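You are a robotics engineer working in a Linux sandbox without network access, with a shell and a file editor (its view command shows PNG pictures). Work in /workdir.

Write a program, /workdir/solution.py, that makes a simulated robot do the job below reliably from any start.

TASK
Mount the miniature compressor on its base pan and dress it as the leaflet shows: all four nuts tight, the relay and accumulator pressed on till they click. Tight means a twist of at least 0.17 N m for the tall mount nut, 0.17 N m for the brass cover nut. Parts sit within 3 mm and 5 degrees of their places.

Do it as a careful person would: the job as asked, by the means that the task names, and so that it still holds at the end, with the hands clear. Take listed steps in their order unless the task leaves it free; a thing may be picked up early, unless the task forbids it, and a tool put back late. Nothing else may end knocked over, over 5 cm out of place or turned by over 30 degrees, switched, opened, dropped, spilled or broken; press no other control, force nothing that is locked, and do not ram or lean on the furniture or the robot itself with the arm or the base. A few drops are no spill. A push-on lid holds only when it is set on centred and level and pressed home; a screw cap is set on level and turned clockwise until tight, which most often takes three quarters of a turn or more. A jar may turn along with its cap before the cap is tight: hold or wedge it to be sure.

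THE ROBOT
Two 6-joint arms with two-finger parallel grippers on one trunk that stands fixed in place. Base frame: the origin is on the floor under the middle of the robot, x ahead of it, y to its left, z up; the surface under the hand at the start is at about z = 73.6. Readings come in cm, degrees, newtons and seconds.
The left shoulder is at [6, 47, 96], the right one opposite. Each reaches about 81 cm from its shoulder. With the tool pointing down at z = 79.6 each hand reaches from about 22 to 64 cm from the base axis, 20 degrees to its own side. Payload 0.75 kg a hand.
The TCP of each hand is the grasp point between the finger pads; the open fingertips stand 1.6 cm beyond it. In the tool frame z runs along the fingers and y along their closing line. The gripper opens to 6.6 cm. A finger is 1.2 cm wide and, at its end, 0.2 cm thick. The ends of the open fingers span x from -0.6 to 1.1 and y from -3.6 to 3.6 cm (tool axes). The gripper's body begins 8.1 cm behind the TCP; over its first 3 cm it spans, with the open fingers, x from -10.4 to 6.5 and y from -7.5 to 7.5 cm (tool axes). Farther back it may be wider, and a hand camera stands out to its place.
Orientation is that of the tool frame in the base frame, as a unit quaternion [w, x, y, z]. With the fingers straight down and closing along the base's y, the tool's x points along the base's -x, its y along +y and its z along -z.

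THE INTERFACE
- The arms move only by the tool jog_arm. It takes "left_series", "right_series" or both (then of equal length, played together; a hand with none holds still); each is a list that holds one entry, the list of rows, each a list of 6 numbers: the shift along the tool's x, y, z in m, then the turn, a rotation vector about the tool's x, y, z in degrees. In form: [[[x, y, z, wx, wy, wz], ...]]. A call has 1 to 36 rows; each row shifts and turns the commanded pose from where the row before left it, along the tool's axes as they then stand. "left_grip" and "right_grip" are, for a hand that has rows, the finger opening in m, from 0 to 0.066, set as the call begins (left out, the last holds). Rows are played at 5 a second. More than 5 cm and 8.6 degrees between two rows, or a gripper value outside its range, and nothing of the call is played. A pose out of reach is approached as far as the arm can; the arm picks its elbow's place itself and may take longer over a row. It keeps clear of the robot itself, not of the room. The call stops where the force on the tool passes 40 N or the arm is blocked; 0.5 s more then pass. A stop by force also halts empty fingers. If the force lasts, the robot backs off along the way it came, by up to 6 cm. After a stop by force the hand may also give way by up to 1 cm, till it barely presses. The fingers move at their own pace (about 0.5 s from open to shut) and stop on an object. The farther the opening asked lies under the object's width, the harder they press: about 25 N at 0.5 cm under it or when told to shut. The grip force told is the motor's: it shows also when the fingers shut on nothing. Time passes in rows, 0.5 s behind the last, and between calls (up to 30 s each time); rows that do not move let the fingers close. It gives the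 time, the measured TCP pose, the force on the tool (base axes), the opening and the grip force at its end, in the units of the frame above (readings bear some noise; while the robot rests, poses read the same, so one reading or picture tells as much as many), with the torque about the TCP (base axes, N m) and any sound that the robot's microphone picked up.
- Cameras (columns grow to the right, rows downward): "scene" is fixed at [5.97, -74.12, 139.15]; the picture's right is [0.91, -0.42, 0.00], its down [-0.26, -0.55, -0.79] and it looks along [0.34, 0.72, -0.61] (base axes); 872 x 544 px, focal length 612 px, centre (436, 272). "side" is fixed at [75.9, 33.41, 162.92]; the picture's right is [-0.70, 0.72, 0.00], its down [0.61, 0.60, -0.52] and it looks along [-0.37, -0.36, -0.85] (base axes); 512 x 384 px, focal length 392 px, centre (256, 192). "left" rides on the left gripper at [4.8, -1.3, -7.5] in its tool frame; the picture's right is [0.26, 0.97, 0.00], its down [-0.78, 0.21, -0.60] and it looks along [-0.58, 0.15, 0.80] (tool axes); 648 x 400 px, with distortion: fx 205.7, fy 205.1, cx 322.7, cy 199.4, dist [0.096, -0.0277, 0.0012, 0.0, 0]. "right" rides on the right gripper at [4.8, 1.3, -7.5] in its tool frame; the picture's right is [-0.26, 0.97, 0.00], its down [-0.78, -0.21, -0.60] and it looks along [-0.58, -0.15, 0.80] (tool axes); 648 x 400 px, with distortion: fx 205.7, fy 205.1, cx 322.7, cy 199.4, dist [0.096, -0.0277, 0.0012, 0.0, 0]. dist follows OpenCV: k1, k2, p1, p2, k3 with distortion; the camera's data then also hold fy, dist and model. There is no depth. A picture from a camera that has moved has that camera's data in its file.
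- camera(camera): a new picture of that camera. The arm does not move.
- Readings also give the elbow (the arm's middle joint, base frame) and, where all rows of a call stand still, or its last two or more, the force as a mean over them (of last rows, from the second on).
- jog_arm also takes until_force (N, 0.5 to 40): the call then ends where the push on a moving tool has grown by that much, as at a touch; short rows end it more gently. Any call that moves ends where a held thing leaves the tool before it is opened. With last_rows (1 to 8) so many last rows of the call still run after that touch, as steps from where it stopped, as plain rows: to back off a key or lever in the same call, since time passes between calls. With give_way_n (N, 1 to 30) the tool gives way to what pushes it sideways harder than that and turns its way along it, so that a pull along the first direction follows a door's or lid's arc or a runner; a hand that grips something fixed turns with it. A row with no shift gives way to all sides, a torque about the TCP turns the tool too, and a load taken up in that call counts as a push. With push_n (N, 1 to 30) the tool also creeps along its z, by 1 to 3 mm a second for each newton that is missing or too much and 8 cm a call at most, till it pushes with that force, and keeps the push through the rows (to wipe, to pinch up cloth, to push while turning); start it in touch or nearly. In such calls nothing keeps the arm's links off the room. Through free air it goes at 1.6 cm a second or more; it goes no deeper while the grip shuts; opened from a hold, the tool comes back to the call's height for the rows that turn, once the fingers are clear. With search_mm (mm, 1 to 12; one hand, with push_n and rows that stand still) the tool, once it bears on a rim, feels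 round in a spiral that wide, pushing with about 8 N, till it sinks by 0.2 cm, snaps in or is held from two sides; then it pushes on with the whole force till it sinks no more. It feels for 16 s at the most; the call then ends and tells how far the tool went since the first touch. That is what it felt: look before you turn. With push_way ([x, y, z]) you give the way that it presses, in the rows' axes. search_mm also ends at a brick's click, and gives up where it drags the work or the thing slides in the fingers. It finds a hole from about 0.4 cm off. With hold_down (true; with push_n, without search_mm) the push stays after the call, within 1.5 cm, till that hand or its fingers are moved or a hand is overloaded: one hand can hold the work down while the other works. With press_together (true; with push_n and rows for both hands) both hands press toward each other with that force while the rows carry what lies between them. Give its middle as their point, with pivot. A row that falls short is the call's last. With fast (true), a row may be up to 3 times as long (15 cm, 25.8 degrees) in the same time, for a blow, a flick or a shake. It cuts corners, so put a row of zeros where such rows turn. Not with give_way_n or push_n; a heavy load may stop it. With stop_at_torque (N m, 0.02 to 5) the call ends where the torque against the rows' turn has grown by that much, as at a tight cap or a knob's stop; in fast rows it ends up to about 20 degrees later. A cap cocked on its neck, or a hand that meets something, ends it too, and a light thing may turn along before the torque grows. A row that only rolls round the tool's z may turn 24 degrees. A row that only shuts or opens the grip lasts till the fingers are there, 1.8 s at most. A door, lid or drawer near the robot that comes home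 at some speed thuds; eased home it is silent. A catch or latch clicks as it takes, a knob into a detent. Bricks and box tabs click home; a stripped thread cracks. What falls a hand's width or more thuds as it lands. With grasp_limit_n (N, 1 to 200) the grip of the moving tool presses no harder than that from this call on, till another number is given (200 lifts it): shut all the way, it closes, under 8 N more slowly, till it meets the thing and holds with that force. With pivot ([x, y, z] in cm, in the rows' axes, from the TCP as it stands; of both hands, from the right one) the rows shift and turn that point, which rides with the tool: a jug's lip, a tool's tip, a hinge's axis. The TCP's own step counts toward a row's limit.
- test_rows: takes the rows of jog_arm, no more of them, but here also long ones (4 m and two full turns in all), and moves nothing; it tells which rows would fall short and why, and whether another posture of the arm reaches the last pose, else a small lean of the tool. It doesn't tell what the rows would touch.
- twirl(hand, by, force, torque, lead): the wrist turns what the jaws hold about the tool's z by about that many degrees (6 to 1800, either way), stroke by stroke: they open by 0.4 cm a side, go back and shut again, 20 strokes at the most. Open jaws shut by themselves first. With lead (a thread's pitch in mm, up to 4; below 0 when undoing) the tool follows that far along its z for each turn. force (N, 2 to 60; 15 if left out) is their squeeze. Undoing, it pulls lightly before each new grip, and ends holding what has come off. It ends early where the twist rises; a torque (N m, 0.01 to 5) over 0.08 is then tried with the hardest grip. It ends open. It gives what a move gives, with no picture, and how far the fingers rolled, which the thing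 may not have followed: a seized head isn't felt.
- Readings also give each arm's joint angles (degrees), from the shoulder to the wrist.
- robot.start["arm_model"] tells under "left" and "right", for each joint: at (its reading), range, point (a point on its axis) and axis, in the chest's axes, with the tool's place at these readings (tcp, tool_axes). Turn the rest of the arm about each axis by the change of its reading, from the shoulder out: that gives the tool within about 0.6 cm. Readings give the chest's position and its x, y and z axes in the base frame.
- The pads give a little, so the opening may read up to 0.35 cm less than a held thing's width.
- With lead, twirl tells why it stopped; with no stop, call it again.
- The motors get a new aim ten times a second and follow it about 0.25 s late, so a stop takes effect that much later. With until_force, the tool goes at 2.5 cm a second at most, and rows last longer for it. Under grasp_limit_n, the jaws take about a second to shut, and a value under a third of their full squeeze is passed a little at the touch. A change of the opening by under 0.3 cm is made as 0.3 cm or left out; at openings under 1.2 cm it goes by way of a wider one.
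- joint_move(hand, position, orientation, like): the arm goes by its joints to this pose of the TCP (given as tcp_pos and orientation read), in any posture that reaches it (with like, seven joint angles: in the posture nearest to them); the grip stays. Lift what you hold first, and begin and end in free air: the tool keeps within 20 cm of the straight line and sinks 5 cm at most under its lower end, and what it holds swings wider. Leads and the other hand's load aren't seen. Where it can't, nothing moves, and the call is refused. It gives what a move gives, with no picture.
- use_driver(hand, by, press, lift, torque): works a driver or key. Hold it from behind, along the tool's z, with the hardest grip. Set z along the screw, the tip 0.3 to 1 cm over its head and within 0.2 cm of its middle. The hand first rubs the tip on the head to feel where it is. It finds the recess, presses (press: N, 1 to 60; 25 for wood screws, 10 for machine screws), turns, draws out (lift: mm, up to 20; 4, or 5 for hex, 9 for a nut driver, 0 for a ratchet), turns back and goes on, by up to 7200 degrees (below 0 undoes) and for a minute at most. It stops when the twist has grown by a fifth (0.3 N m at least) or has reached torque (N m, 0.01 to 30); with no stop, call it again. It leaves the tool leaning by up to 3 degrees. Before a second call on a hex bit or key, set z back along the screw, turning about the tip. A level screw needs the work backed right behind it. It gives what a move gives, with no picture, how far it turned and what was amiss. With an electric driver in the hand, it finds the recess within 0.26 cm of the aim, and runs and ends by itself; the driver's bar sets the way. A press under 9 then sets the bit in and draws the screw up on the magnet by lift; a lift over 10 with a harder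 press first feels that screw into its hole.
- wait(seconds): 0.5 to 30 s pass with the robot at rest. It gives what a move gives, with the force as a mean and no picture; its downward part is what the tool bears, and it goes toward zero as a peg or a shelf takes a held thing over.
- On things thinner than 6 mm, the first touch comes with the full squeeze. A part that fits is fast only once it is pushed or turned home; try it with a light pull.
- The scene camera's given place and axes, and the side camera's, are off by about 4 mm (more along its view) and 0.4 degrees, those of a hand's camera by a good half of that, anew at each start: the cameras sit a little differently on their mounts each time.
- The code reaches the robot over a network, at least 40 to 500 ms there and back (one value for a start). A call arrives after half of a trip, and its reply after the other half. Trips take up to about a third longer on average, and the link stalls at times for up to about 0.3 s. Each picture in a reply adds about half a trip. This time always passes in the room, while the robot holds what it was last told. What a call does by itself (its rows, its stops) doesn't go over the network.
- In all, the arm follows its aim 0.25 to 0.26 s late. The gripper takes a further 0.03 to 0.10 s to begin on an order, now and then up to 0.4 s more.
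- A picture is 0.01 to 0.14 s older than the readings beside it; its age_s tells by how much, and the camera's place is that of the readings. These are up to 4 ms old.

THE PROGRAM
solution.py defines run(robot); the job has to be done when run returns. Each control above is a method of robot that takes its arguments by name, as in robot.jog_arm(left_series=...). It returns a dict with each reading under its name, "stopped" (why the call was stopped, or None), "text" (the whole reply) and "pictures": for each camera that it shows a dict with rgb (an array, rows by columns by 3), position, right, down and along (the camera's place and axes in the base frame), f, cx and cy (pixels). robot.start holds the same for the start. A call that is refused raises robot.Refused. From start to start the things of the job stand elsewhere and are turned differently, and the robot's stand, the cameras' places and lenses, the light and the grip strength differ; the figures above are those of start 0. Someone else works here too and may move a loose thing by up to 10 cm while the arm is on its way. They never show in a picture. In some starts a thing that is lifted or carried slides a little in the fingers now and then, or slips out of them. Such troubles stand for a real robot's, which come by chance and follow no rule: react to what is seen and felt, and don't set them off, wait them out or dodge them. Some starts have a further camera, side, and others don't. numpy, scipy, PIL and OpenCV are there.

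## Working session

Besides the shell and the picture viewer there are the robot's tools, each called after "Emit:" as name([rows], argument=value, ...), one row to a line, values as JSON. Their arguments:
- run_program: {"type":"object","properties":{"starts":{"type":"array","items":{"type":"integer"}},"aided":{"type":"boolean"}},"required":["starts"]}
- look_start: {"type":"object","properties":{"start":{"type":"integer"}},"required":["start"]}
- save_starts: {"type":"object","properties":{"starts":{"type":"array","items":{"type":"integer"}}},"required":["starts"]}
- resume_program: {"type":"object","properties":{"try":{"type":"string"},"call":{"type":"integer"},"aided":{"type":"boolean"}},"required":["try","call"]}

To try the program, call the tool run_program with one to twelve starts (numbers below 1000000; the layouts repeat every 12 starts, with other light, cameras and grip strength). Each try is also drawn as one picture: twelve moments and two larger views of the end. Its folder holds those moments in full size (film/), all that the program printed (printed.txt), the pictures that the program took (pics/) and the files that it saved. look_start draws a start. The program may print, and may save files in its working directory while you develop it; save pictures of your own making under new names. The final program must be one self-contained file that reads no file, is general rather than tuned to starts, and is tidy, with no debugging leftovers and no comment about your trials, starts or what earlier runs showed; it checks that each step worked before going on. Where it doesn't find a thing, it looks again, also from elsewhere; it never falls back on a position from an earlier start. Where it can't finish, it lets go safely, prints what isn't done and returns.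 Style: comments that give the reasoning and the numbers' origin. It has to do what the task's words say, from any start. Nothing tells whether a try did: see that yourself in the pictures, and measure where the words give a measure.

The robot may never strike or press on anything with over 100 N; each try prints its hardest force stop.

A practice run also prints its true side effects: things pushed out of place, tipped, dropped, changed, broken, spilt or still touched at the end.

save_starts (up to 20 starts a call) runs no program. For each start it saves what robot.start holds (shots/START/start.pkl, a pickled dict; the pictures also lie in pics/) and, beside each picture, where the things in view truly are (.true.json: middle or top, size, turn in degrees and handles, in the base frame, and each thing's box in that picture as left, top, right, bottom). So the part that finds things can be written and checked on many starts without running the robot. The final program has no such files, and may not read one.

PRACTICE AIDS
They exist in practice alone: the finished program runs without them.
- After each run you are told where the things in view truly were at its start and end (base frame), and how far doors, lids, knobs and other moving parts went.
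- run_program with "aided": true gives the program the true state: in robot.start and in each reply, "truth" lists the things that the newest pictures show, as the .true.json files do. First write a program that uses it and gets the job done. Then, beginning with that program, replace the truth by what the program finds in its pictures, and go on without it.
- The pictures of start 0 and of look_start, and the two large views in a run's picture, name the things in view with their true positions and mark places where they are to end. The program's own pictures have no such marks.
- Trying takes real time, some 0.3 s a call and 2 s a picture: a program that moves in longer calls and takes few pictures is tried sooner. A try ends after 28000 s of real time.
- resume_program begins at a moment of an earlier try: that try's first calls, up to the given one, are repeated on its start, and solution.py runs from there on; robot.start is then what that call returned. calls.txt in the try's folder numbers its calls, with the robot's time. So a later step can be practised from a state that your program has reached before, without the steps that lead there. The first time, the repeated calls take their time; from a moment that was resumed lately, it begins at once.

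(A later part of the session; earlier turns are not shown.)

Emit:
run_program(starts=[48,49,50,51,52,53,54,55,56,57,58,59], aided=true)

```text
start 48: the program ran to its end; ended at 3144 s after 1528 calls; force stops 0; side effects: none; picture: runs/035_start48/film.png
truly, at the start (base frame, cm): miniature compressor middle [51.0, -28.6, 80.6], turned -88.0 degrees; black rubber mount middle [30.2, 25.6, 75.7], turned -34.0 degrees; red rubber bush middle [43.9, 14.4, 75.6], turned 11.0 degrees; black rubber mount middle [58.2, 29.5, 75.7], turned -3.0 degrees; red rubber bush middle [49.7, 14.7, 75.6], turned 34.0 degrees; black rubber mount middle [52.4, 26.2, 75.7], turned -98.0 degrees; red rubber bush middle [30.9, 3.9, 75.6], turned -71.0 degrees; overload protector middle [42.5, -41.7, 74.7], turned -10.0 degrees; round terminal cover middle [32.5, -15.8, 76.3], turned -72.0 degrees; tall mount nut middle [36.7, 18.5, 76.1], turned -179.0 degrees; tall mount nut middle [41.9, 33.1, 75.2], turned 16.0 degrees; tall mount nut middle [60.8, 22.0, 75.1], turned -89.0 degrees; suction accumulator middle [34.0, -39.7, 76.4], turned 59.0 degrees; blue start relay middle [58.1, 14.9, 75.8], turned -127.0 degrees; brass cover nut middle [29.5, -26.8, 75.0], turned 106.0 degrees; beige kit board middle [45.0, -4.2, 75.0], turned -88.0 degrees
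truly, at the end (base frame, cm): miniature compressor middle [44.9, -8.8, 83.6], turned -90.0 degrees; black rubber mount middle [40.0, -2.6, 76.9], turned -165.0 degrees; red rubber bush middle [40.0, -2.6, 78.9], turned -16.0 degrees; black rubber mount middle [40.2, -15.1, 76.9], turned -112.0 degrees; red rubber bush middle [40.1, -15.0, 78.9], turned 47.0 degrees; black rubber mount middle [50.9, -8.7, 76.9], turned -131.0 degrees; red rubber bush middle [50.9, -8.7, 78.9], turned -105.0 degrees; overload protector middle [43.5, -10.4, 86.6], turned 127.0 degrees; round terminal cover middle [43.6, -8.8, 87.1], turned -74.0 degrees; tall mount nut middle [50.9, -8.8, 81.0], turned -108.0 degrees; tall mount nut middle [40.1, -15.1, 81.0], turned 80.0 degrees; tall mount nut middle [40.0, -2.6, 81.0], turned 18.0 degrees; suction accumulator middle [38.4, -8.9, 84.3], turned 125.0 degrees; blue start relay middle [43.6, -7.4, 86.6], turned -137.0 degrees; brass cover nut middle [43.6, -8.8, 89.4], turned -10.0 degrees; folded work shirt middle [49.6, -61.5, 76.8], turned -87.0 degrees
DONE 1526 3134.4 139.031001392

start 49: the program ran to its end; ended at 3928 s after 1996 calls; force stops 1, the hardest at 40 N; side effects: none; picture: runs/035_start49/film.png
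truly, at the start (base frame, cm): miniature compressor middle [66.5, -24.5, 81.5], turned -79.0 degrees; black rubber mount middle [56.8, 25.2, 76.5], turned -173.0 degrees; red rubber bush middle [39.7, 26.8, 76.4], turned 148.0 degrees; black rubber mount middle [57.5, 16.5, 76.5], turned 96.0 degrees; red rubber bush middle [48.1, 33.0, 76.4], turned -131.0 degrees; black rubber mount middle [63.8, 18.4, 76.5], turned -166.0 degrees; red rubber bush middle [65.3, 24.5, 76.4], turned 41.0 degrees; overload protector middle [43.1, -25.0, 75.7], turned 82.0 degrees; round terminal cover middle [50.4, -35.8, 77.1], turned 159.0 degrees; tall mount nut middle [53.4, 35.7, 76.0], turned -14.0 degrees; tall mount nut middle [64.1, 33.0, 76.9], turned -28.0 degrees; tall mount nut middle [49.4, 20.8, 76.9], turned 90.0 degrees; suction accumulator middle [44.8, -7.0, 77.2], turned 0.0 degrees; blue start relay middle [36.8, 16.2, 75.8], turned 117.0 degrees; brass cover nut middle [41.8, -15.6, 75.5], turned -165.0 degrees; beige kit board middle [56.7, -1.5, 75.9], turned -79.0 degrees
truly, at the end (base frame, cm): miniature compressor middle [45.1, 11.9, 84.5], turned -97.0 degrees; black rubber mount middle [39.5, 6.4, 77.7], turned 128.0 degrees; red rubber bush middle [39.5, 6.5, 79.7], turned 65.0 degrees; black rubber mount middle [50.9, 11.2, 77.7], turned 61.0 degrees; red rubber bush middle [50.9, 11.3, 79.7], turned -137.0 degrees; black rubber mount middle [41.0, 18.8, 77.7], turned 129.0 degrees; red rubber bush middle [41.0, 18.8, 79.7], turned -22.0 degrees; overload protector middle [43.7, 10.6, 87.4], turned -5.0 degrees; round terminal cover middle [43.8, 12.0, 87.9], turned -25.0 degrees; tall mount nut middle [50.9, 11.3, 81.8], turned 118.0 degrees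; tall mount nut middle [41.0, 18.8, 81.8], turned 75.0 degrees; tall mount nut middle [39.5, 6.4, 81.8], turned 138.0 degrees; suction accumulator middle [38.7, 12.7, 85.2], turned 166.0 degrees; blue start relay middle [44.0, 13.5, 87.5], turned -119.0 degrees; brass cover nut middle [43.8, 12.0, 90.2], turned -48.0 degrees; short return bend middle [61.8, 54.2, 77.5], turned -79.0 degrees
DONE 1995 3921.9 158.411265543

start 50: the program ran to its end; ended at 3651 s after 1685 calls; force stops 0; side effects: none; picture: runs/035_start50/film.png
truly, at the start (base frame, cm): miniature compressor middle [60.1, -33.5, 80.3], turned 107.0 degrees; black rubber mount middle [36.3, 8.8, 75.0], turned 174.0 degrees; red rubber bush middle [36.6, 25.6, 75.3], turned -62.0 degrees; black rubber mount middle [58.8, 18.5, 75.4], turned -67.0 degrees; red rubber bush middle [50.3, 20.4, 75.3], turned 87.0 degrees; black rubber mount middle [47.7, 12.0, 75.4], turned 124.0 degrees; red rubber bush middle [43.4, 9.2, 75.3], turned 20.0 degrees; overload protector middle [38.9, -32.0, 74.6], turned -85.0 degrees; round terminal cover middle [47.5, -37.5, 76.0], turned 97.0 degrees; tall mount nut middle [65.1, 30.5, 74.9], turned 3.0 degrees; tall mount nut middle [52.7, 12.2, 75.8], turned -56.0 degrees; tall mount nut middle [59.7, 10.8, 75.8], turned 105.0 degrees; suction accumulator middle [45.0, -31.4, 76.1], turned 88.0 degrees; blue start relay middle [45.0, 32.9, 74.6], turned -18.0 degrees; brass cover nut middle [45.6, -19.9, 75.3], turned 38.0 degrees; beige kit board middle [54.1, -8.1, 74.7], turned -83.0 degrees
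truly, at the end (base frame, cm): miniature compressor middle [47.2, -14.4, 83.3], turned -85.0 degrees; black rubber mount middle [53.0, -13.9, 76.6], turned -159.0 degrees; red rubber bush middle [42.8, -21.1, 78.6], turned -55.0 degrees; black rubber mount middle [42.8, -21.0, 76.6], turned 161.0 degrees; red rubber bush middle [41.7, -8.7, 78.6], turned 126.0 degrees; black rubber mount middle [41.7, -8.6, 76.6], turned 50.0 degrees; red rubber bush middle [53.0, -13.9, 78.6], turned -100.0 degrees; overload protector middle [46.0, -16.0, 86.3], turned -10.0 degrees; round terminal cover middle [46.0, -14.4, 86.8], turned 113.0 degrees; tall mount nut middle [42.8, -21.1, 80.7], turned 10.0 degrees; tall mount nut middle [53.0, -13.8, 80.7], turned 15.0 degrees; tall mount nut middle [41.7, -8.6, 80.7], turned 145.0 degrees; suction accumulator middle [40.7, -14.9, 84.0], turned 62.0 degrees; blue start relay middle [45.8, -13.0, 86.3], turned 139.0 degrees; brass cover nut middle [45.9, -14.5, 89.1], turned -167.0 degrees; short return bend middle [62.3, 54.6, 76.3], turned -83.0 degrees
DONE 1683 3641.7 112.122185017

start 51: the program ran to its end; ended at 3502 s after 1572 calls; force stops 0; side effects: none; picture: runs/035_start51/film.png
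truly, at the start (base frame, cm): miniature compressor middle [69.2, -36.8, 81.1], turned -81.0 degrees; black rubber mount middle [39.2, 6.8, 76.2], turned 12.0 degrees; red rubber bush middle [64.9, 20.8, 75.6], turned -120.0 degrees; black rubber mount middle [64.3, 28.9, 75.7], turned 26.0 degrees; red rubber bush middle [56.4, 29.8, 75.5], turned 6.0 degrees; black rubber mount middle [50.5, 23.6, 76.2], turned -146.0 degrees; red rubber bush middle [50.0, 15.8, 76.1], turned -161.0 degrees; overload protector middle [55.9, -43.2, 76.3], turned 159.0 degrees; round terminal cover middle [38.6, -22.2, 76.5], turned 119.0 degrees; tall mount nut middle [36.3, 11.7, 76.6], turned 79.0 degrees; tall mount nut middle [38.5, 25.8, 76.6], turned -38.0 degrees; tall mount nut middle [43.2, 14.1, 76.6], turned 174.0 degrees; suction accumulator middle [42.7, -50.6, 75.9], turned -86.0 degrees; blue start relay middle [33.1, 23.1, 75.4], turned -38.0 degrees; brass cover nut middle [38.1, -29.0, 75.2], turned -77.0 degrees; base pan middle [56.5, -6.4, 78.1], turned -83.0 degrees
truly, at the end (base frame, cm): miniature compressor middle [46.7, -12.9, 84.1], turned -87.0 degrees; black rubber mount middle [52.6, -12.5, 77.4], turned -6.0 degrees; red rubber bush middle [41.3, -7.0, 79.3], turned 133.0 degrees; black rubber mount middle [42.3, -19.4, 77.4], turned -145.0 degrees; red rubber bush middle [42.3, -19.4, 79.3], turned 64.0 degrees; black rubber mount middle [41.4, -7.1, 77.4], turned -147.0 degrees; red rubber bush middle [52.6, -12.4, 79.3], turned 97.0 degrees; overload protector middle [45.4, -14.4, 87.1], turned -112.0 degrees; round terminal cover middle [45.3, -13.0, 87.5], turned 171.0 degrees; tall mount nut middle [52.6, -12.4, 81.4], turned 147.0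 degrees; tall mount nut middle [42.3, -19.5, 81.4], turned 11.0 degrees; tall mount nut middle [41.3, -7.0, 81.4], turned -50.0 degrees; suction accumulator middle [40.2, -13.3, 84.8], turned -54.0 degrees; blue start relay middle [45.3, -11.5, 87.1], turned -69.0 degrees; brass cover nut middle [45.4, -13.0, 89.8], turned 92.0 degrees; short return bend middle [61.2, 54.3, 77.1], turned -83.0 degrees
DONE 1570 3491.5 113.916727076

start 52: the program ran to its end; ended at 2803 s after 1133 calls; force stops 0; side effects: none; picture: runs/035_start52/film.png
truly, at the start (base frame, cm): miniature compressor middle [46.7, -39.8, 81.4], turned -103.0 degrees; black rubber mount middle [35.5, 2.9, 76.1], turned 4.0 degrees; red rubber bush middle [38.8, 11.8, 76.3], turned 148.0 degrees; black rubber mount middle [58.1, 2.1, 76.4], turned -6.0 degrees; red rubber bush middle [44.4, 21.7, 76.3], turned -146.0 degrees; black rubber mount middle [58.3, 18.2, 76.4], turned -54.0 degrees; red rubber bush middle [62.4, 6.8, 76.3], turned -81.0 degrees; overload protector middle [33.0, -34.7, 76.5], turned -167.0 degrees; round terminal cover middle [25.2, -37.5, 76.7], turned -169.0 degrees; tall mount nut middle [51.1, 10.4, 76.8], turned -115.0 degrees; tall mount nut middle [64.4, 17.6, 76.8], turned -81.0 degrees; tall mount nut middle [39.2, -4.5, 76.8], turned 156.0 degrees; suction accumulator middle [28.5, -22.9, 76.7], turned 165.0 degrees; blue start relay middle [42.6, 16.9, 76.6], turned -129.0 degrees; brass cover nut middle [37.2, -36.1, 76.3], turned 166.0 degrees; beige kit board middle [47.2, -14.8, 75.8], turned -103.0 degrees
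truly, at the end (base frame, cm): 
GAVE UP 11 the fingers cannot get at the tall nut

start 53: the program ran to its end; ended at 3450 s after 1676 calls; force stops 0; side effects: none; picture: runs/035_start53/film.png
truly, at the start (base frame, cm): miniature compressor middle [64.3, -24.2, 80.9], turned -79.0 degrees; black rubber mount middle [37.0, 32.8, 75.7], turned -130.0 degrees; red rubber bush middle [55.6, 36.6, 75.5], turned -99.0 degrees; black rubber mount middle [58.9, 20.2, 76.0], turned 125.0 degrees; red rubber bush middle [43.8, 29.0, 75.9], turned 154.0 degrees; black rubber mount middle [47.2, 35.6, 75.5], turned -65.0 degrees; red rubber bush middle [43.6, 11.9, 75.9], turned -89.0 degrees; overload protector middle [52.1, -19.0, 76.1], turned -135.0 degrees; round terminal cover middle [46.1, -12.9, 76.6], turned -82.0 degrees; tall mount nut middle [44.4, 22.7, 76.4], turned -106.0 degrees; tall mount nut middle [59.1, 31.3, 76.4], turned -172.0 degrees; tall mount nut middle [34.4, 26.2, 76.4], turned 155.0 degrees; suction accumulator middle [50.4, -38.1, 76.7], turned 84.0 degrees; blue start relay middle [37.4, 10.3, 76.2], turned 153.0 degrees; brass cover nut middle [38.1, -1.5, 75.4], turned 99.0 degrees; base pan middle [58.0, 1.1, 78.0], turned -79.0 degrees
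truly, at the end (base frame, cm): miniature compressor middle [43.5, 9.9, 83.9], turned -86.0 degrees; black rubber mount middle [38.1, 15.9, 77.2], turned 48.0 degrees; red rubber bush middle [38.1, 15.9, 79.2], turned 108.0 degrees; black rubber mount middle [49.3, 10.4, 77.2], turned 60.0 degrees; red rubber bush middle [49.3, 10.5, 79.2], turned -156.0 degrees; black rubber mount middle [39.0, 3.4, 77.2], turned 139.0 degrees; red rubber bush middle [39.0, 3.5, 79.2], turned -131.0 degrees; overload protector middle [42.4, 8.3, 86.9], turned -117.0 degrees; round terminal cover middle [42.2, 9.8, 87.4], turned -102.0 degrees; tall mount nut middle [49.3, 10.4, 81.3], turned -2.0 degrees; tall mount nut middle [38.1, 15.9, 81.3], turned -65.0 degrees; tall mount nut middle [39.0, 3.4, 81.3], turned -88.0 degrees; suction accumulator middle [37.0, 9.5, 84.6], turned -168.0 degrees; blue start relay middle [42.1, 11.3, 87.0], turned 137.0 degrees; brass cover nut middle [42.2, 9.8, 89.7], turned 57.0 degrees; short return bend middle [59.2, 54.5, 76.9], turned -79.0 degrees
DONE 1675 3444.6 127.501899682

start 54: the program ran to its end; ended at 2785 s after 1112 calls; force stops 0; side effects: none; picture: runs/035_start54/film.png
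truly, at the start (base frame, cm): miniature compressor middle [49.3, -35.7, 80.9], turned -94.0 degrees; black rubber mount middle [32.8, 26.3, 75.5], turned -141.0 degrees; red rubber bush middle [48.6, 26.6, 75.3], turned 175.0 degrees; black rubber mount middle [32.3, 20.5, 75.5], turned 32.0 degrees; red rubber bush middle [38.2, 20.5, 75.8], turned 135.0 degrees; black rubber mount middle [55.9, 6.9, 75.9], turned 140.0 degrees; red rubber bush middle [54.4, 19.1, 75.8], turned 150.0 degrees; overload protector middle [45.6, -23.9, 76.0], turned -148.0 degrees; round terminal cover middle [27.9, -39.4, 76.3], turned -97.0 degrees; tall mount nut middle [64.5, 14.3, 75.3], turned 87.0 degrees; tall mount nut middle [61.7, 19.6, 76.3], turned 70.0 degrees; tall mount nut middle [34.9, 14.1, 76.3], turned 126.0 degrees; suction accumulator middle [34.3, -24.9, 76.6], turned 68.0 degrees; blue start relay middle [38.6, -3.6, 76.1], turned -3.0 degrees; brass cover nut middle [38.6, -35.3, 75.8], turned -24.0 degrees; base pan middle [50.0, -9.7, 77.9], turned -94.0 degrees
truly, at the end (base frame, cm): miniature compressor middle [48.2, -12.8, 83.9], turned -104.0 degrees; black rubber mount middle [41.8, -17.6, 77.1], turned 31.0 degrees; red rubber bush middle [43.7, -16.2, 79.5], turned -8.0 degrees; black rubber mount middle [44.8, -5.5, 77.1], turned -151.0 degrees; red rubber bush middle [48.0, -7.4, 77.4], turned 116.0 degrees; black rubber mount middle [53.8, -14.1, 77.1], turned 109.0 degrees; red rubber bush middle [53.8, -14.1, 79.1], turned 87.0 degrees; overload protector middle [40.1, -27.1, 76.0], turned 176.0 degrees; round terminal cover middle [27.7, -39.5, 76.3], turned -98.0 degrees; tall mount nut middle [34.3, -4.2, 76.3], turned 131.0 degrees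; tall mount nut middle [34.8, 0.2, 76.3], turned 10.0 degrees; tall mount nut middle [53.8, -14.1, 81.2], turned -106.0 degrees; suction accumulator middle [55.1, -29.6, 76.6], turned 130.0 degrees; blue start relay middle [54.0, -44.7, 76.1], turned -48.0 degrees; brass cover nut middle [38.6, -35.4, 75.8], turned -24.0 degrees; folded work shirt middle [44.4, -68.3, 77.1], turned -93.0 degrees
GAVE UP 10 the fingers cannot get at the red bush

start 55: the program ran to its end; ended at 4589 s after 2017 calls; force stops 1, the hardest at 44 N; side effects: none; picture: runs/035_start55/film.png
truly, at the start (base frame, cm): miniature compressor middle [41.6, -39.4, 81.6], turned -96.0 degrees; black rubber mount middle [42.7, 4.0, 76.7], turned 0.0 degrees; red rubber bush middle [50.5, 14.3, 76.6], turned -109.0 degrees; black rubber mount middle [48.6, 23.5, 76.3], turned -47.0 degrees; red rubber bush middle [43.5, 18.9, 76.6], turned 150.0 degrees; black rubber mount middle [35.4, 6.4, 76.3], turned -133.0 degrees; red rubber bush middle [56.0, 2.6, 76.6], turned -103.0 degrees; overload protector middle [22.6, -36.1, 75.9], turned 17.0 degrees; round terminal cover middle [22.8, -44.9, 76.9], turned 163.0 degrees; tall mount nut middle [59.7, 16.0, 77.1], turned -11.0 degrees; tall mount nut middle [40.4, 13.7, 77.1], turned -144.0 degrees; tall mount nut middle [67.7, 13.4, 77.1], turned -30.0 degrees; suction accumulator middle [26.8, -16.0, 76.4], turned 177.0 degrees; blue start relay middle [47.8, 5.7, 76.8], turned 105.0 degrees; brass cover nut middle [31.4, -7.6, 75.7], turned 174.0 degrees; beige kit board middle [46.0, -14.2, 76.0], turned -104.0 degrees
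truly, at the end (base frame, cm): miniature compressor middle [50.2, -15.1, 84.6], turned -105.0 degrees; black rubber mount middle [55.9, -16.7, 77.9], turned -65.0 degrees; red rubber bush middle [47.0, -8.0, 79.8], turned 127.0 degrees; black rubber mount middle [43.8, -20.0, 77.9], turned 156.0 degrees; red rubber bush middle [43.8, -20.1, 79.8], turned 121.0 degrees; black rubber mount middle [47.0, -7.9, 77.9], turned 134.0 degrees; red rubber bush middle [55.9, -16.7, 79.8], turned -131.0 degrees; overload protector middle [22.6, -36.1, 75.9], turned 17.0 degrees; round terminal cover middle [22.7, -45.3, 76.9], turned 161.0 degrees; tall mount nut middle [47.0, -7.9, 81.9], turned 77.0 degrees; tall mount nut middle [55.8, -16.7, 81.9], turned 151.0 degrees; tall mount nut middle [43.8, -20.0, 81.9], turned 26.0 degrees; suction accumulator middle [43.9, -13.5, 85.3], turned -108.0 degrees; blue start relay middle [47.8, 5.7, 76.8], turned 105.0 degrees; brass cover nut middle [31.4, -7.6, 75.7], turned 174.0 degrees; folded work shirt middle [34.7, -70.5, 77.8], turned -103.0 degrees
GAVE UP 13 the right hand was stopped on its way

start 56: the program ran to its end; ended at 3280 s after 1616 calls; force stops 0; side effects: none; picture: runs/035_start56/film.png
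truly, at the start (base frame, cm): miniature compressor middle [48.6, -29.1, 80.1], turned -97.0 degrees; black rubber mount middle [66.3, 30.1, 74.7], turned 42.0 degrees; red rubber bush middle [54.5, 16.9, 75.0], turned 105.0 degrees; black rubber mount middle [41.9, 21.4, 75.1], turned -113.0 degrees; red rubber bush middle [59.6, 15.3, 75.0], turned 56.0 degrees; black rubber mount middle [37.0, 28.7, 75.1], turned -89.0 degrees; red rubber bush middle [35.5, 9.8, 75.0], turned -4.0 degrees; overload protector middle [37.3, -31.0, 75.2], turned -101.0 degrees; round terminal cover middle [27.5, -33.4, 75.6], turned 18.0 degrees; tall mount nut middle [50.5, 32.9, 74.6], turned 100.0 degrees; tall mount nut middle [63.1, 21.1, 75.5], turned -174.0 degrees; tall mount nut middle [52.9, 24.2, 75.5], turned 154.0 degrees; suction accumulator middle [35.9, -1.4, 75.8], turned 64.0 degrees; blue start relay middle [32.1, 22.9, 74.4], turned -103.0 degrees; brass cover nut middle [29.4, -9.1, 74.5], turned 86.0 degrees; base pan middle [50.5, -3.1, 77.1], turned -97.0 degrees
truly, at the end (base frame, cm): miniature compressor middle [44.4, -9.4, 83.0], turned -99.0 degrees; black rubber mount middle [38.7, -14.9, 76.3], turned 29.0 degrees; red rubber bush middle [40.6, -2.5, 78.3], turned 81.0 degrees; black rubber mount middle [50.3, -10.3, 76.3], turned -7.0 degrees; red rubber bush middle [38.7, -14.9, 78.3], turned 9.0 degrees; black rubber mount middle [40.5, -2.5, 76.3], turned 172.0 degrees; red rubber bush middle [50.3, -10.3, 78.3], turned 93.0 degrees; overload protector middle [42.9, -10.7, 86.1], turned -58.0 degrees; round terminal cover middle [43.2, -9.3, 86.5], turned 1.0 degrees; tall mount nut middle [38.7, -14.9, 80.4], turned -54.0 degrees; tall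 mount nut middle [40.5, -2.5, 80.4], turned 64.0 degrees; tall mount nut middle [50.3, -10.3, 80.4], turned 150.0 degrees; suction accumulator middle [38.0, -8.4, 83.7], turned 107.0 degrees; blue start relay middle [43.4, -7.8, 86.1], turned -91.0 degrees; brass cover nut middle [43.1, -9.2, 88.8], turned -167.0 degrees; folded work shirt middle [42.1, -61.4, 76.3], turned -96.0 degrees
DONE 1614 3270.7 132.148795032

start 57: the program ran to its end; ended at 3039 s after 1374 calls; force stops 0; side effects: none; picture: runs/035_start57/film.png
truly, at the start (base frame, cm): miniature compressor middle [50.7, -22.5, 81.7], turned 97.0 degrees; black rubber mount middle [28.0, 20.8, 76.7], turned 111.0 degrees; red rubber bush middle [30.7, 14.3, 76.6], turned 41.0 degrees; black rubber mount middle [24.0, 36.5, 76.5], turned 179.0 degrees; red rubber bush middle [47.0, 37.1, 76.6], turned 11.0 degrees; black rubber mount middle [29.5, 32.9, 76.7], turned -90.0 degrees; red rubber bush middle [44.6, 28.8, 76.6], turned -155.0 degrees; overload protector middle [39.1, -14.2, 76.8], turned -145.0 degrees; round terminal cover middle [38.5, -29.9, 77.3], turned -161.0 degrees; tall mount nut middle [51.8, 32.3, 77.1], turned 178.0 degrees; tall mount nut middle [52.6, 20.7, 77.1], turned 29.0 degrees; tall mount nut middle [49.9, 26.8, 77.1], turned 9.0 degrees; suction accumulator middle [33.0, -20.5, 77.4], turned 85.0 degrees; blue start relay middle [34.6, 18.0, 76.9], turned 139.0 degrees; brass cover nut middle [29.8, -0.6, 76.6], turned -137.0 degrees; beige kit board middle [43.2, 2.3, 76.1], turned -82.0 degrees
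truly, at the end (base frame, cm): miniature compressor middle [38.8, -4.1, 84.6], turned -84.0 degrees; black rubber mount middle [44.6, -3.5, 77.9], turned -161.0 degrees; red rubber bush middle [44.6, -3.4, 79.9], turned 119.0 degrees; black rubber mount middle [34.4, -10.7, 77.9], turned -10.0 degrees; red rubber bush middle [34.5, -10.6, 79.9], turned -85.0 degrees; black rubber mount middle [33.3, 1.7, 77.9], turned 158.0 degrees; red rubber bush middle [33.3, 1.7, 79.9], turned 143.0 degrees; overload protector middle [37.6, -5.6, 87.6], turned -84.0 degrees; round terminal cover middle [37.5, -4.1, 88.1], turned -151.0 degrees; tall mount nut middle [34.5, -10.7, 82.0], turned -36.0 degrees; tall mount nut middle [44.6, -3.5, 82.0], turned 162.0 degrees; tall mount nut middle [33.3, 1.7, 82.0], turned 104.0 degrees; suction accumulator middle [32.3, -4.7, 85.3], turned 114.0 degrees; blue start relay middle [37.3, -2.7, 87.7], turned 67.0 degrees; brass cover nut middle [37.5, -4.2, 90.4], turned -26.0 degrees; short return bend middle [50.8, 57.7, 77.7], turned -82.0 degrees
DONE 1372 3027.4 108.130537525

start 58: the program ran to its end; ended at 3825 s after 1586 calls; force stops 0; side effects: none; picture: runs/035_start58/film.png
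truly, at the start (base frame, cm): miniature compressor middle [47.7, -27.0, 80.5], turned 173.0 degrees; black rubber mount middle [34.6, 5.5, 75.6], turned -178.0 degrees; red rubber bush middle [55.4, 14.5, 75.5], turned 13.0 degrees; black rubber mount middle [35.6, 16.7, 75.2], turned 38.0 degrees; red rubber bush middle [42.2, 32.7, 74.6], turned -19.0 degrees; black rubber mount middle [49.0, 31.0, 75.2], turned 20.0 degrees; red rubber bush middle [37.6, 27.5, 74.6], turned 85.0 degrees; overload protector middle [36.6, -8.1, 75.7], turned -8.0 degrees; round terminal cover middle [28.5, -28.4, 76.2], turned 54.0 degrees; tall mount nut middle [67.4, 22.8, 76.0], turned 72.0 degrees; tall mount nut middle [63.2, 26.8, 76.0], turned 84.0 degrees; tall mount nut middle [47.8, 20.6, 76.0], turned 31.0 degrees; suction accumulator middle [33.6, -16.7, 76.3], turned 44.0 degrees; blue start relay middle [42.9, 16.0, 75.7], turned 67.0 degrees; brass cover nut middle [29.3, -7.2, 74.6], turned -143.0 degrees; beige kit board middle [46.6, -6.4, 74.9], turned -102.0 degrees
truly, at the end (base frame, cm): miniature compressor middle [47.6, -10.6, 83.5], turned -106.0 degrees; black rubber mount middle [53.4, -12.1, 76.8], turned 164.0 degrees; red rubber bush middle [53.3, -12.2, 78.7], turned -91.0 degrees; black rubber mount middle [44.6, -3.3, 76.8], turned -135.0 degrees; red rubber bush middle [41.3, -15.3, 78.7], turned -15.0 degrees; black rubber mount middle [41.3, -15.2, 76.8], turned -26.0 degrees; red rubber bush middle [44.6, -3.2, 78.7], turned -166.0 degrees; overload protector middle [46.0, -11.7, 86.5], turned -1.0 degrees; round terminal cover middle [46.4, -10.3, 86.9], turned -20.0 degrees; tall mount nut middle [44.6, -3.3, 80.8], turned 139.0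 degrees; tall mount nut middle [41.2, -15.3, 80.8], turned 174.0 degrees; tall mount nut middle [53.3, -12.2, 80.8], turned 141.0 degrees; suction accumulator middle [41.3, -8.9, 84.2], turned 76.0 degrees; blue start relay middle [46.7, -8.9, 86.5], turned 12.0 degrees; brass cover nut middle [46.3, -10.3, 89.2], turned 21.0 degrees; folded work shirt middle [37.6, -63.2, 76.7], turned -101.0 degrees
DONE 1584 3814.0 172.781872975

start 59: the program ran to its end; ended at 6122 s after 2461 calls; force stops 0; side effects: none; picture: runs/035_start59/film.png
truly, at the start (base frame, cm): miniature compressor middle [70.0, -27.9, 81.0], turned 6.0 degrees; black rubber mount middle [46.0, 15.2, 76.1], turned -9.0 degrees; red rubber bush middle [53.4, 21.9, 76.0], turned 70.0 degrees; black rubber mount middle [57.5, 37.3, 75.8], turned 27.0 degrees; red rubber bush middle [57.3, 31.5, 76.0], turned -77.0 degrees; black rubber mount middle [64.5, 39.4, 75.7], turned -153.0 degrees; red rubber bush middle [64.8, 28.9, 76.0], turned 31.0 degrees; overload protector middle [46.5, -5.9, 76.2], turned 122.0 degrees; round terminal cover middle [51.3, -33.0, 76.4], turned 29.0 degrees; tall mount nut middle [38.6, 15.0, 75.5], turned -75.0 degrees; tall mount nut middle [69.2, 35.8, 75.5], turned 102.0 degrees; tall mount nut middle [65.1, 21.5, 76.5], turned -175.0 degrees; suction accumulator middle [51.1, -21.8, 76.8], turned -45.0 degrees; blue start relay middle [56.0, 27.3, 76.2], turned 25.0 degrees; brass cover nut middle [51.2, -14.5, 76.0], turned 167.0 degrees; beige kit board middle [59.8, -0.1, 75.4], turned -76.0 degrees
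truly, at the end (base frame, cm): miniature compressor middle [47.5, 14.9, 84.0], turned -87.0 degrees; black rubber mount middle [53.3, 15.2, 77.3], turned -125.0 degrees; red rubber bush middle [42.8, 8.5, 79.3], turned 14.0 degrees; black rubber mount middle [42.2, 20.9, 77.3], turned -161.0 degrees; red rubber bush middle [53.3, 15.3, 79.3], turned -29.0 degrees; black rubber mount middle [42.8, 8.5, 77.3], turned 78.0 degrees; red rubber bush middle [42.3, 21.0, 79.3], turned -25.0 degrees; overload protector middle [46.2, 13.3, 87.0], turned 143.0 degrees; round terminal cover middle [46.2, 14.8, 87.5], turned 83.0 degrees; tall mount nut middle [42.2, 21.0, 81.4], turned 37.0 degrees; tall mount nut middle [42.8, 8.5, 81.4], turned -7.0 degrees; tall mount nut middle [53.3, 15.3, 81.4], turned 5.0 degrees; suction accumulator middle [41.0, 14.6, 84.7], turned -99.0 degrees; blue start relay middle [46.1, 16.3, 87.0], turned -35.0 degrees; brass cover nut middle [46.2, 14.8, 89.8], turned 56.0 degrees; short return bend middle [61.9, 55.8, 77.0], turned -76.0 degrees
DONE 2460 6116.2 303.428581083
```

```bash
cd /workdir; W=170 ./sm 035
```

```text
== 035_start48 15 mounted, 4 wd, 31 legs
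1104  stuck [-0.01 0.05 0.85] [-2.8 -1.8 7.9] TRUE [38.4, -8.8, 85.1] y125 t0
1227  stuck [0.03 0.02 0.31] [-0.4 -0.2 7.9] TRUE [43.6, -10.3, 86.8] y128 t0
== 035_start49 15 mounted, 8 wd, 43 legs
# 476 j r 5 922.60 [42.52, -15.07, 78.61] F [6.7, 7.4, 0.5] w 0.29 32.80 stopped in row 4 (right hand): the force on the tool passed its limit at 40 N (the readings are f
1187  trouble over the seat the left hand was stopped on its way
1187 TROUBLE the left hand was stopped on its way 
1252 TROUBLE the tall nut is not where it was 
== 035_start50 15 mounted, 5 wd, 34 legs
1271  stuck [0.05 0.05 0.76] [-6.3 -4.7 10.8] TRUE [40.8, -14.8, 84.8] y61 t1
1317  stuck [0.04 0.08 0.4 ] [-0.5 -1.6 7.1] TRUE [46.1, -15.9, 86.7] y-11 t0
1439  confirm [ 0.01 -0.03 0.47] 0.62 0.51 47.80 snap171
== 035_start51 15 mounted, 6 wd, 31 legs
== 035_start52 9 mounted, 7 wd, 20 legs
411  trouble over the seat the right hand was stopped on its way
411 TROUBLE the right hand was stopped on its way 
1035 TROUBLE the left hand was stopped on its way 
1099 TROUBLE the fingers cannot get at the tall nut 
1107 TROUBLE the fingers cannot get at the tall nut 
1115 TROUBLE the fingers cannot get at the tall nut 
1123 TROUBLE the fingers cannot get at the tall nut 
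1131 TROUBLE the fingers cannot get at the tall nut 
== 035_start53 15 mounted, 6 wd, 46 legs
1299  stuck [0.27 0.16 0.95] [-3.5 -8. 6.9] TRUE [37.3, 9.5, 85.5] y-166 t3
1316  stuck [0.15 0.16 0.96] [-2.3 -5.9 6.6] TRUE [37.2, 9.6, 85.5] y-167 t1
1453  stuck [ 0.14 -0.04 0.46] [ 2.8 -2.3 11.2] TRUE [42.5, 8.3, 87.4] y-117 t0
1564  stuck [0.01 0.12 0.61] [ 1.2 1.6 10.3] TRUE [42.2, 9.9, 88.0] y-102 t1
== 035_start54 8 mounted, 4 wd, 28 legs
993 TROUBLE the red bush has left its seat 
1013  confirm [-0.12 0.04 0.04] 7.07 0.22 -6.61 snap126
1013 TROUBLE the red bush does not sit in its place 
1085 TROUBLE the fingers cannot get at the red bush 
1093 TROUBLE the fingers cannot get at the red bush 
1101 TROUBLE the fingers cannot get at the red bush 
1109 TROUBLE the fingers cannot get at the red bush 
== 035_start55 11 mounted, 13 wd, 18 legs
1135 TROUBLE no loose accumulator was found 
1382 TROUBLE no loose protector was found 
1512 TROUBLE no loose protector was found 
1636 TROUBLE no loose protector was found 
1762 TROUBLE no loose protector was found 
1885 TROUBLE no loose protector was found 
# 1962 j r 7 4478.70 [28.56, -44.24, 80.44] F [0.4, 0.3, 5.9] w 6.55 0.10 stopped in row 7 (right hand): the force on the tool passed its limit at 44 N (the readings are 
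1964 TROUBLE the right hand was stopped on its way 
== 035_start56 15 mounted, 5 wd, 31 legs
== 035_start57 15 mounted, 9 wd, 25 legs
1077  stuck [0.01 0.06 0.97] [-0.9 -1.6 5.9] TRUE [32.3, -4.6, 86.2] y114 t0
== 035_start58 15 mounted, 10 wd, 32 legs
1233  stuck [0.06 0. 0.47] [-1.4 -1.9 7.7] TRUE [46.0, -11.6, 86.8] y-2 t0
1295 TROUBLE the relay is not where it was 
1413  confirm [-0.01 -0.01 0.44] 0.96 0.47 38.59 snap164
== 035_start59 15 mounted, 13 wd, 70 legs
2232  stuck [ 0.07 -0.09 0.51] [ 0.5 0.1 10.4] TRUE [46.3, 13.3, 87.4] y143 t0
```

```bash
cd /workdir; cat lq lg; W=200 ./lq 035_start52 1000 1108 | head -70
```

```text
#!/bin/bash
# lq RUN from to : log without plain moves
/workdir/lg "$@" | grep -v "^# .* j . [0-9]* [0-9.]* \[.*[0-9] *$" | grep -v "^# .*_grip': 0.066} .*[0-9] *$" | grep -v "^# .* j . 4 {'[a-z]*_grip': [0-9.]*} .*[0-9] *$" | grep -v WATCHDOG | grep -v "^# .*joint_move.*[0-9] *$" | cut -c1-${W:-190}
#!/bin/bash
# lg RUN [from] [to]: the log without clutter
sed -e 's/[a-z]* joints allow[^]]*\]//' -e 's/^     #/#/' -e 's/jog_arm/j/' -e 's/\(\.[0-9][0-9][0-9]\)[0-9]*/\1/g' -e 's/  */ /g' /workdir/runs/$1/log.txt | awk -v a=${2:-0} -v b=${3:-99999} '/^# /{n=$2} n>=a&&n<=b'
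 twist TRUE [47.1, -9.6, 81.7] y-56 t0 -149.83 2.40 [-0.08 -0.12 0.26] 0.26
 twist TRUE [47.1, -9.6, 81.7] y-58 t0 -147.71 2.40 [-0.12 -0.07 0.29] 0.29
 twist TRUE [47.1, -9.6, 81.7] y-59 t0 -146.44 2.40 [-0.14 -0.06 0.29] 0.29
 twist TRUE [47.1, -9.6, 81.7] y-61 t0 -144.18 2.40 [-0.11 -0.05 0.34] 0.34
 refit tall nut [ 0.03 -0.02 -0.02] [-0.98 -2.66 -0.01] 0.66 67 snap126
MOUNTED tall nut [47.13 -9.75 81.69] TRUE [47.1, -9.6, 81.7] y-61 t0
CHECKPOINT 11 1007 cpu 102.51
INSPECT tall nut [64.46 17.45 76.85] [ 0.07 -0. -0.02] 1.91 0.48 50.93 snap127 TRUE [64.4, 17.6, 76.8] y-81 t0
LEG tall nut [64.46 17.45 76.85] left [-0.5 0. -0.87] stop [37.32 -4.91 76.84] [ 0.01 -0.01 1. ] cpu 104.60
 refit tall nut [-0.01 -0.03 -0. ] [ 0.01 0. -0. ] 0.44 78 snap128
 take miss [ 0.02 -0.02 -0.05]
# 1029 j l 4 {'grasp_limit_n': 200, 'left_grip': 0.0} 2489.90 [64.05, 17.42, 78.79] F [-2.6, 0.4, 3.0] w 2.38 33.10 
 refit tall nut [-0.06 -0. -0.01] [ 0.03 0.95 -0.02] 0.46 69 snap129
 hold False [64.32 17.47 78.93] 1.21 TRUE [64.3, 17.7, 78.9] y-81 t1
# 1033 j l 24 2496.50 [61.42, 14.35, 87.36] F [-0.3, 0.6, 0.7] w 0.00 26.10 stopped in row 6 (left hand): the held thing left the tool; the commanded pose is now the measured one | stopped in row 6 (l
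TROUBLE the left hand was stopped on its way 
 refit pan [-0.09 -0.05 -0.03] [ 0.03 -0.1 0.14] 0.48 1994 snap130
found tall nut [ 8.97 40.35 0.56] 178.33 (33, 0.42, 6, 9)
INSPECT tall nut [65.38 22.16 76. ] [ 0.07 -0.04 -0. ] 179.06 0.49 70.32 snap131 
NO LEG tall nut [65.38 22.16 76. ]
TROUBLE the fingers cannot get at the tall nut 
INSPECT tall nut [65.37 22.18 75.98] [-0.01 0.02 -0.01] 178.84 0.50 72.32 snap132 
NO LEG tall nut [65.37 22.18 75.98]
TROUBLE the fingers cannot get at the tall nut 
```

```bash
cd /workdir; grep -n -E "MOUNTED|CHECKP" runs/035_start54/log.txt | cut -c1-150; W=200 ./lq 035_start54 960 1090 | head -60
```

```text
52:CHECKPOINT 1 54 cpu 30.72
250:CHECKPOINT 2 274 cpu 69.76
339:MOUNTED rubber mount [ 53.87 -14.21  77.16] TRUE [53.7, -14.0, 77.1] y109 t0
340:CHECKPOINT 3 346 cpu 73.15
431:MOUNTED rubber mount [44.83 -5.59 77.16] TRUE [44.7, -5.4, 77.1] y-148 t0
432:CHECKPOINT 4 422 cpu 76.45
523:MOUNTED rubber mount [ 41.9  -17.69  77.15] TRUE [41.9, -17.6, 77.1] y32 t0
524:CHECKPOINT 5 497 cpu 79.40
582:MOUNTED compressor [ 46.88 -12.5   78.15] TRUE [46.8, -12.4, 83.5] y-103 t0
583:CHECKPOINT 6 539 cpu 91.03
670:MOUNTED red bush [ 53.86 -14.19  79.15] TRUE [53.8, -14.0, 79.1] y83 t0
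671:CHECKPOINT 7 611 cpu 95.09
733:MOUNTED red bush [44.86 -5.65 79.09] TRUE [44.7, -5.5, 79.1] y-171 t0
734:CHECKPOINT 8 659 cpu 97.28
821:MOUNTED red bush [ 41.86 -17.7   79.14] TRUE [41.8, -17.5, 79.1] y77 t180
822:CHECKPOINT 9 731 cpu 101.26
1015:MOUNTED tall nut [ 53.89 -14.33  81.27] TRUE [53.8, -14.1, 81.2] y-106 t0
1016:CHECKPOINT 10 884 cpu 105.56
 refit tall nut [-0.04 -0.05 0. ] [ 0.01 -0.01 0.34] 0.41 85 snap118
 take miss [-0.08 0.01 0.03]
# 965 j l 4 {'grasp_limit_n': 200, 'left_grip': 0.0} 2342.80 [37.01, 15.13, 76.94] F [-2.2, 1.3, 3.0] w 2.36 26.40 
 refit tall nut [-0.01 -0.01 0. ] [ 0.35 -1.21 -0.41] 0.54 75 snap119
 hold False [35.82 13.68 78.27] 89.79 TRUE [35.7, 13.9, 78.3] y130 t90
 lower -0.00 [-0.07 -0.04 0.02] [-1.8 4.4 2.6]
 lower -0.40 [-0.01 -0.18 0.01] [-4. 9. 8.8]
 set down 0.01
INSPECT tall nut [34.43 -4.31 76.3 ] [-0.12 0.08 -0.04] 3.57 0.49 52.48 snap120 TRUE [34.3, -4.2, 76.3] y131 t0
LEG tall nut [34.43 -4.31 76.3 ] right [ 0. 0. -1.] goal [44.88 -5.71 81.25] [-0. -0. 1.] cpu 131.94
 refit pan [-0.04 -0.01 0.02] [-0.1 0.1 -0.07] 0.69 379 snap121
 refit red bush [ 0.09 0.17 -0.17] [ 0.32 -0.13 0. ] 0.20 85 snap122
TROUBLE the red bush has left its seat 
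 refit pan [ 0.02 -0.07 -0.04] [-0.08 -0.04 -0.05] 0.58 349 snap123
 refit red bush [ 0.09 0. -0. ] [-0.27 0.35 -0.01] 0.09 44 snap124
 refit pan [ 0.02 0.04 -0. ] [0.05 0.05 0.08] 0.59 242 snap125
 confirm [-0.12 0.04 0.04] 7.07 0.22 -6.61 snap126
TROUBLE the red bush does not sit in its place 
INSPECT red bush [44.5 -5.27 79.33] [-0.28 0.43 0.17] 6.22 0.22 -5.00 snap127 TRUE [48.0, -7.4, 77.4] y116 t90
 refit pan [-0.05 -0.01 -0.03] [-0.03 -0.05 -0.05] 0.54 2421 snap128
found red bush [-1.84 -5.42 4.53] 91.34 (36, 0.59, 6, 2)
INSPECT red bush [ 43.78 -16.44 79.51] [-0.02 -0.04 0.04] 89.33 0.59 51.25 snap129 TRUE [43.7, -16.2, 79.5] y-8 t90
NO LEG red bush [ 43.78 -16.44 79.51]
TROUBLE the fingers cannot get at the red bush 
```

```bash
cd /workdir; W=200 ./lq 035_start55 1000 1400 | grep -v -E "twist|stroke|ran|lower|press" | head -90
```

```text
# 1002 j r 6 {'grasp_limit_n': 11, 'right_grip': 0.0} 2065.50 [43.74, -20.05, 83.81] F [0.8, 1.6, -0.3] w 2.45 9.70 
# 1003 j r 14 {'grasp_limit_n': 11, 'stop_at_torque': 0.07} 2070.10 [43.76, -20.08, 83.78] F [0.6, 0.4, -0.9] w 2.45 9.60 
# 1007 j r 6 {'grasp_limit_n': 11, 'right_grip': 0.0} 2079.00 [43.79, -20.03, 83.82] F [-1.0, -0.2, 0.9] w 2.38 9.30 
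# 1008 j r 27 {'grasp_limit_n': 11, 'stop_at_torque': 0.07} 2088.00 [43.77, -20.02, 83.81] F [0.9, 0.1, -0.9] w 2.38 9.90 
# 1012 j r 6 {'grasp_limit_n': 11, 'right_grip': 0.0} 2096.60 [43.77, -20.04, 83.82] F [0.1, -0.1, 1.0] w 2.45 9.50 
# 1013 j r 27 {'grasp_limit_n': 11, 'stop_at_torque': 0.07} 2104.30 [43.79, -20.03, 83.83] F [-1.3, -0.4, 0.0] w 2.45 9.70 stopped in row 22 (right hand): the torque grew by the amount asked; the comm
 refit tall nut [-0.02 -0.01 -0.25] [ 0.03 -0.03 -0. ] 0.49 132 snap125
 centre [-0.02 -0.01 0.03] TRUE [43.8, -20.0, 82.0] y45 t0
# 1025 j r 4 {'grasp_limit_n': 200, 'right_grip': 0.0} 2119.10 [43.65, -20.12, 83.64] F [2.3, 1.7, -0.1] w 2.41 24.60 
 refit tall nut [-0.01 -0.05 -0.17] [-2.71 -1.35 -0.01] 0.67 67 snap126
MOUNTED tall nut [ 44.07 -20.36 81.83] TRUE [43.8, -20.0, 81.9] y26 t0
CHECKPOINT 12 1048 cpu 101.99
INSPECT accumulator [ 23.01 -45.01 77.43] [0.79 0.23 0.94] 93.14 0.20 -14.28 snap127 TRUE [26.8, -16.0, 76.4] y177 t90
 refit pan [-0.03 -0.06 -0.02] [ 0.05 -0.15 0.1 ] 0.51 1928 snap128
found accumulator [-15.75 -35.89 0.8 ] 105.04 (4, 0.35, 2, 6)
INSPECT accumulator [ 23.11 -45.56 78.21] [ 0.99 -0.15 1.82] 2.60 0.18 -13.40 snap129 TRUE [26.8, -16.0, 76.4] y177 t90
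found accumulator [-15.72 -34.75 4.38] 170.98 (2, 0.35, 2, 7)
found cover [-17.11 -28.14 1.34] 13.81 (-7, 0.18, 2, 13)
INSPECT accumulator [ 23.2 -45.35 76.6 ] [ 0.77 -1.01 -3.38] 88.00 0.18 -18.40 snap130 TRUE [26.8, -16.0, 76.4] y177 t90
found accumulator [-14.38 -33.05 3.43] 159.44 (3, 0.29, 3, 7)
INSPECT accumulator [ 23.77 -44.02 76.35] [-0.39 -1. -2.67] 94.31 0.17 -21.96 snap131 TRUE [26.8, -16.0, 76.4] y177 t90
TROUBLE no loose accumulator was found 
 refit pan [-0.01 -0.01 0. ] [ 0.02 -0.11 -0.02] 0.51 1940 snap132
found accumulator [-18.32 -6.41 0.61] 89.95 (46, 0.46, 5, 7)
found cover [-17.11 -28.14 1.34] 13.81 doubted
found protector [-15. 41.66 -0.77] 88.87 (6, 0.31, 6, 21)
INSPECT accumulator [ 27.1 -16.19 76.38] [0.05 0.04 0.08] 89.92 0.59 100.92 snap133 TRUE [26.8, -16.0, 76.4] y177 t90
LEG accumulator [ 27.1 -16.19 76.38] right [ 0.77 0. -0.64] goal [ 44.14 -14.04 85.1 ] [-0.01 -0. 1. ] cpu 130.08
 refit accumulator [-0. -0.04 -0.01] [-0.03 0. 0.53] 0.64 154 snap135
 take miss [-0. -0.02 0.06]
# 1211 j r 4 {'grasp_limit_n': 200, 'right_grip': 0.0} 2513.10 [27.49, -16.86, 77.67] F [-1.4, -1.0, 2.1] w 3.08 25.00 
 refit accumulator [ 0. -0.01 -0.03] [0.23 0.5 0.28] 0.63 135 snap136
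 hold False [ 27.08 -16.15 78.43] 90.24 TRUE [26.8, -15.9, 78.5] y177 t90
 refit accumulator [ 0.02 0. -0.04] [0.15 0.6 0.17] 0.58 136 snap137
 hold False [ 44.27 -13.83 88.52] 0.83 TRUE [43.9, -13.5, 88.5] y-108 t1
 above [0. 0.05 1.43] TRUE [44.0, -13.4, 86.6] y-108 t0
 refit accumulator [ 0.03 -0.01 -0.05] [0.36 0.56 0.42] 0.61 141 snap139
 hold False [ 44.26 -13.81 85.34] 0.25 TRUE [43.9, -13.5, 85.4] y-108 t0
 refit accumulator [-0.02 0.02 0.18] [-0.33 -0.42 -0. ] 0.56 154 snap140
# 1254 j r 4 2570.90 [44.12, -13.24, 89.85] F [-2.4, -1.2, 20.5] w 1.19 0.40 | heard: snap
 refit accumulator [-0.06 0.01 0.01] [0.13 0.05 0. ] 0.61 159 snap141
MOUNTED accumulator [ 44.31 -13.87 85.14] TRUE [43.9, -13.5, 85.3] y-108 t0
CHECKPOINT 13 1259 cpu 130.90
INSPECT protector [42.51 29.52 74.92] [ 0.16 0.06 -0.11] 86.03 0.20 -9.38 snap142 TRUE [22.6, -36.1, 75.9] y17 t0
 refit pan [-0.09 -0.18 0. ] [ 0.02 -0.18 -0.01] 0.50 1921 snap143
found cover [-17.11 -28.14 1.34] 13.81 doubted
found protector [-14.94 41.95 -1.06] 81.89 (5, 0.3, 6, 17)
INSPECT protector [42.5 29.75 74.83] [0.01 0.03 0.1 ] 86.05 0.21 -7.18 snap144 TRUE [22.6, -36.1, 75.9] y17 t0
found protector [-18.18 39.66 -1.02] 94.37 (1, 0.27, 5, 33)
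INSPECT protector [39. 28.36 75.32] [0.23 0.04 0.52] 92.68 0.23 -3.31 snap145 TRUE [22.6, -36.1, 75.9] y17 t0
found protector [-19.75 -7.53 -0.24] 61.29 (-1, 0.23, 4, 33)
INSPECT protector [ 24.94 -17.28 75.32] [-0.43 -0.33 -0.14] 85.53 0.22 -4.69 snap146 TRUE [22.6, -36.1, 75.9] y17 t0
found protector [26.3 41.48 -0.35] 79.96 (-1, 0.21, 4, 33)
INSPECT protector [83.34 18.72 75.24] [ 1.06 -0.16 0.02] 93.56 0.17 -8.51 snap147 TRUE [22.6, -36.1, 75.9] y17 t0
found protector [29.47 41.59 -0.47] 85.25 (-2, 0.19, 4, 33)
INSPECT protector [85.27 18.56 75.02] [-0.11 0.37 -0.06] 91.33 0.21 -3.73 snap148 TRUE [22.6, -36.1, 75.9] y17 t0
found protector [-10.64 41.57 -0.49] 85.66 (-4, 0.22, 6, 33)
INSPECT protector [45.64 27.22 75.96] [-0.91 -1.06 0.67] 80.78 0.17 -14.58 snap149 TRUE [22.6, -36.1, 75.9] y17 t0
found protector [-13.95 11.1 0.45] 88.22 (-4, 0.2, 4, 33)
INSPECT protector [35.86 -0.01 75.63] [ 0.18 0.38 -0.54] 84.47 0.21 -6.54 snap150 TRUE [22.6, -36.1, 75.9] y17 t0
found protector [23.57 40.03 0.57] 92.45 (-5, 0.15, 5, 33)
TROUBLE no loose protector was found 
INSPECT protector [79.86 18.01 75.45] [ 0.58 -0.16 -0.69] 98.02 0.16 -11.24 snap151 TRUE [22.6, -36.1, 75.9] y17 t0
```

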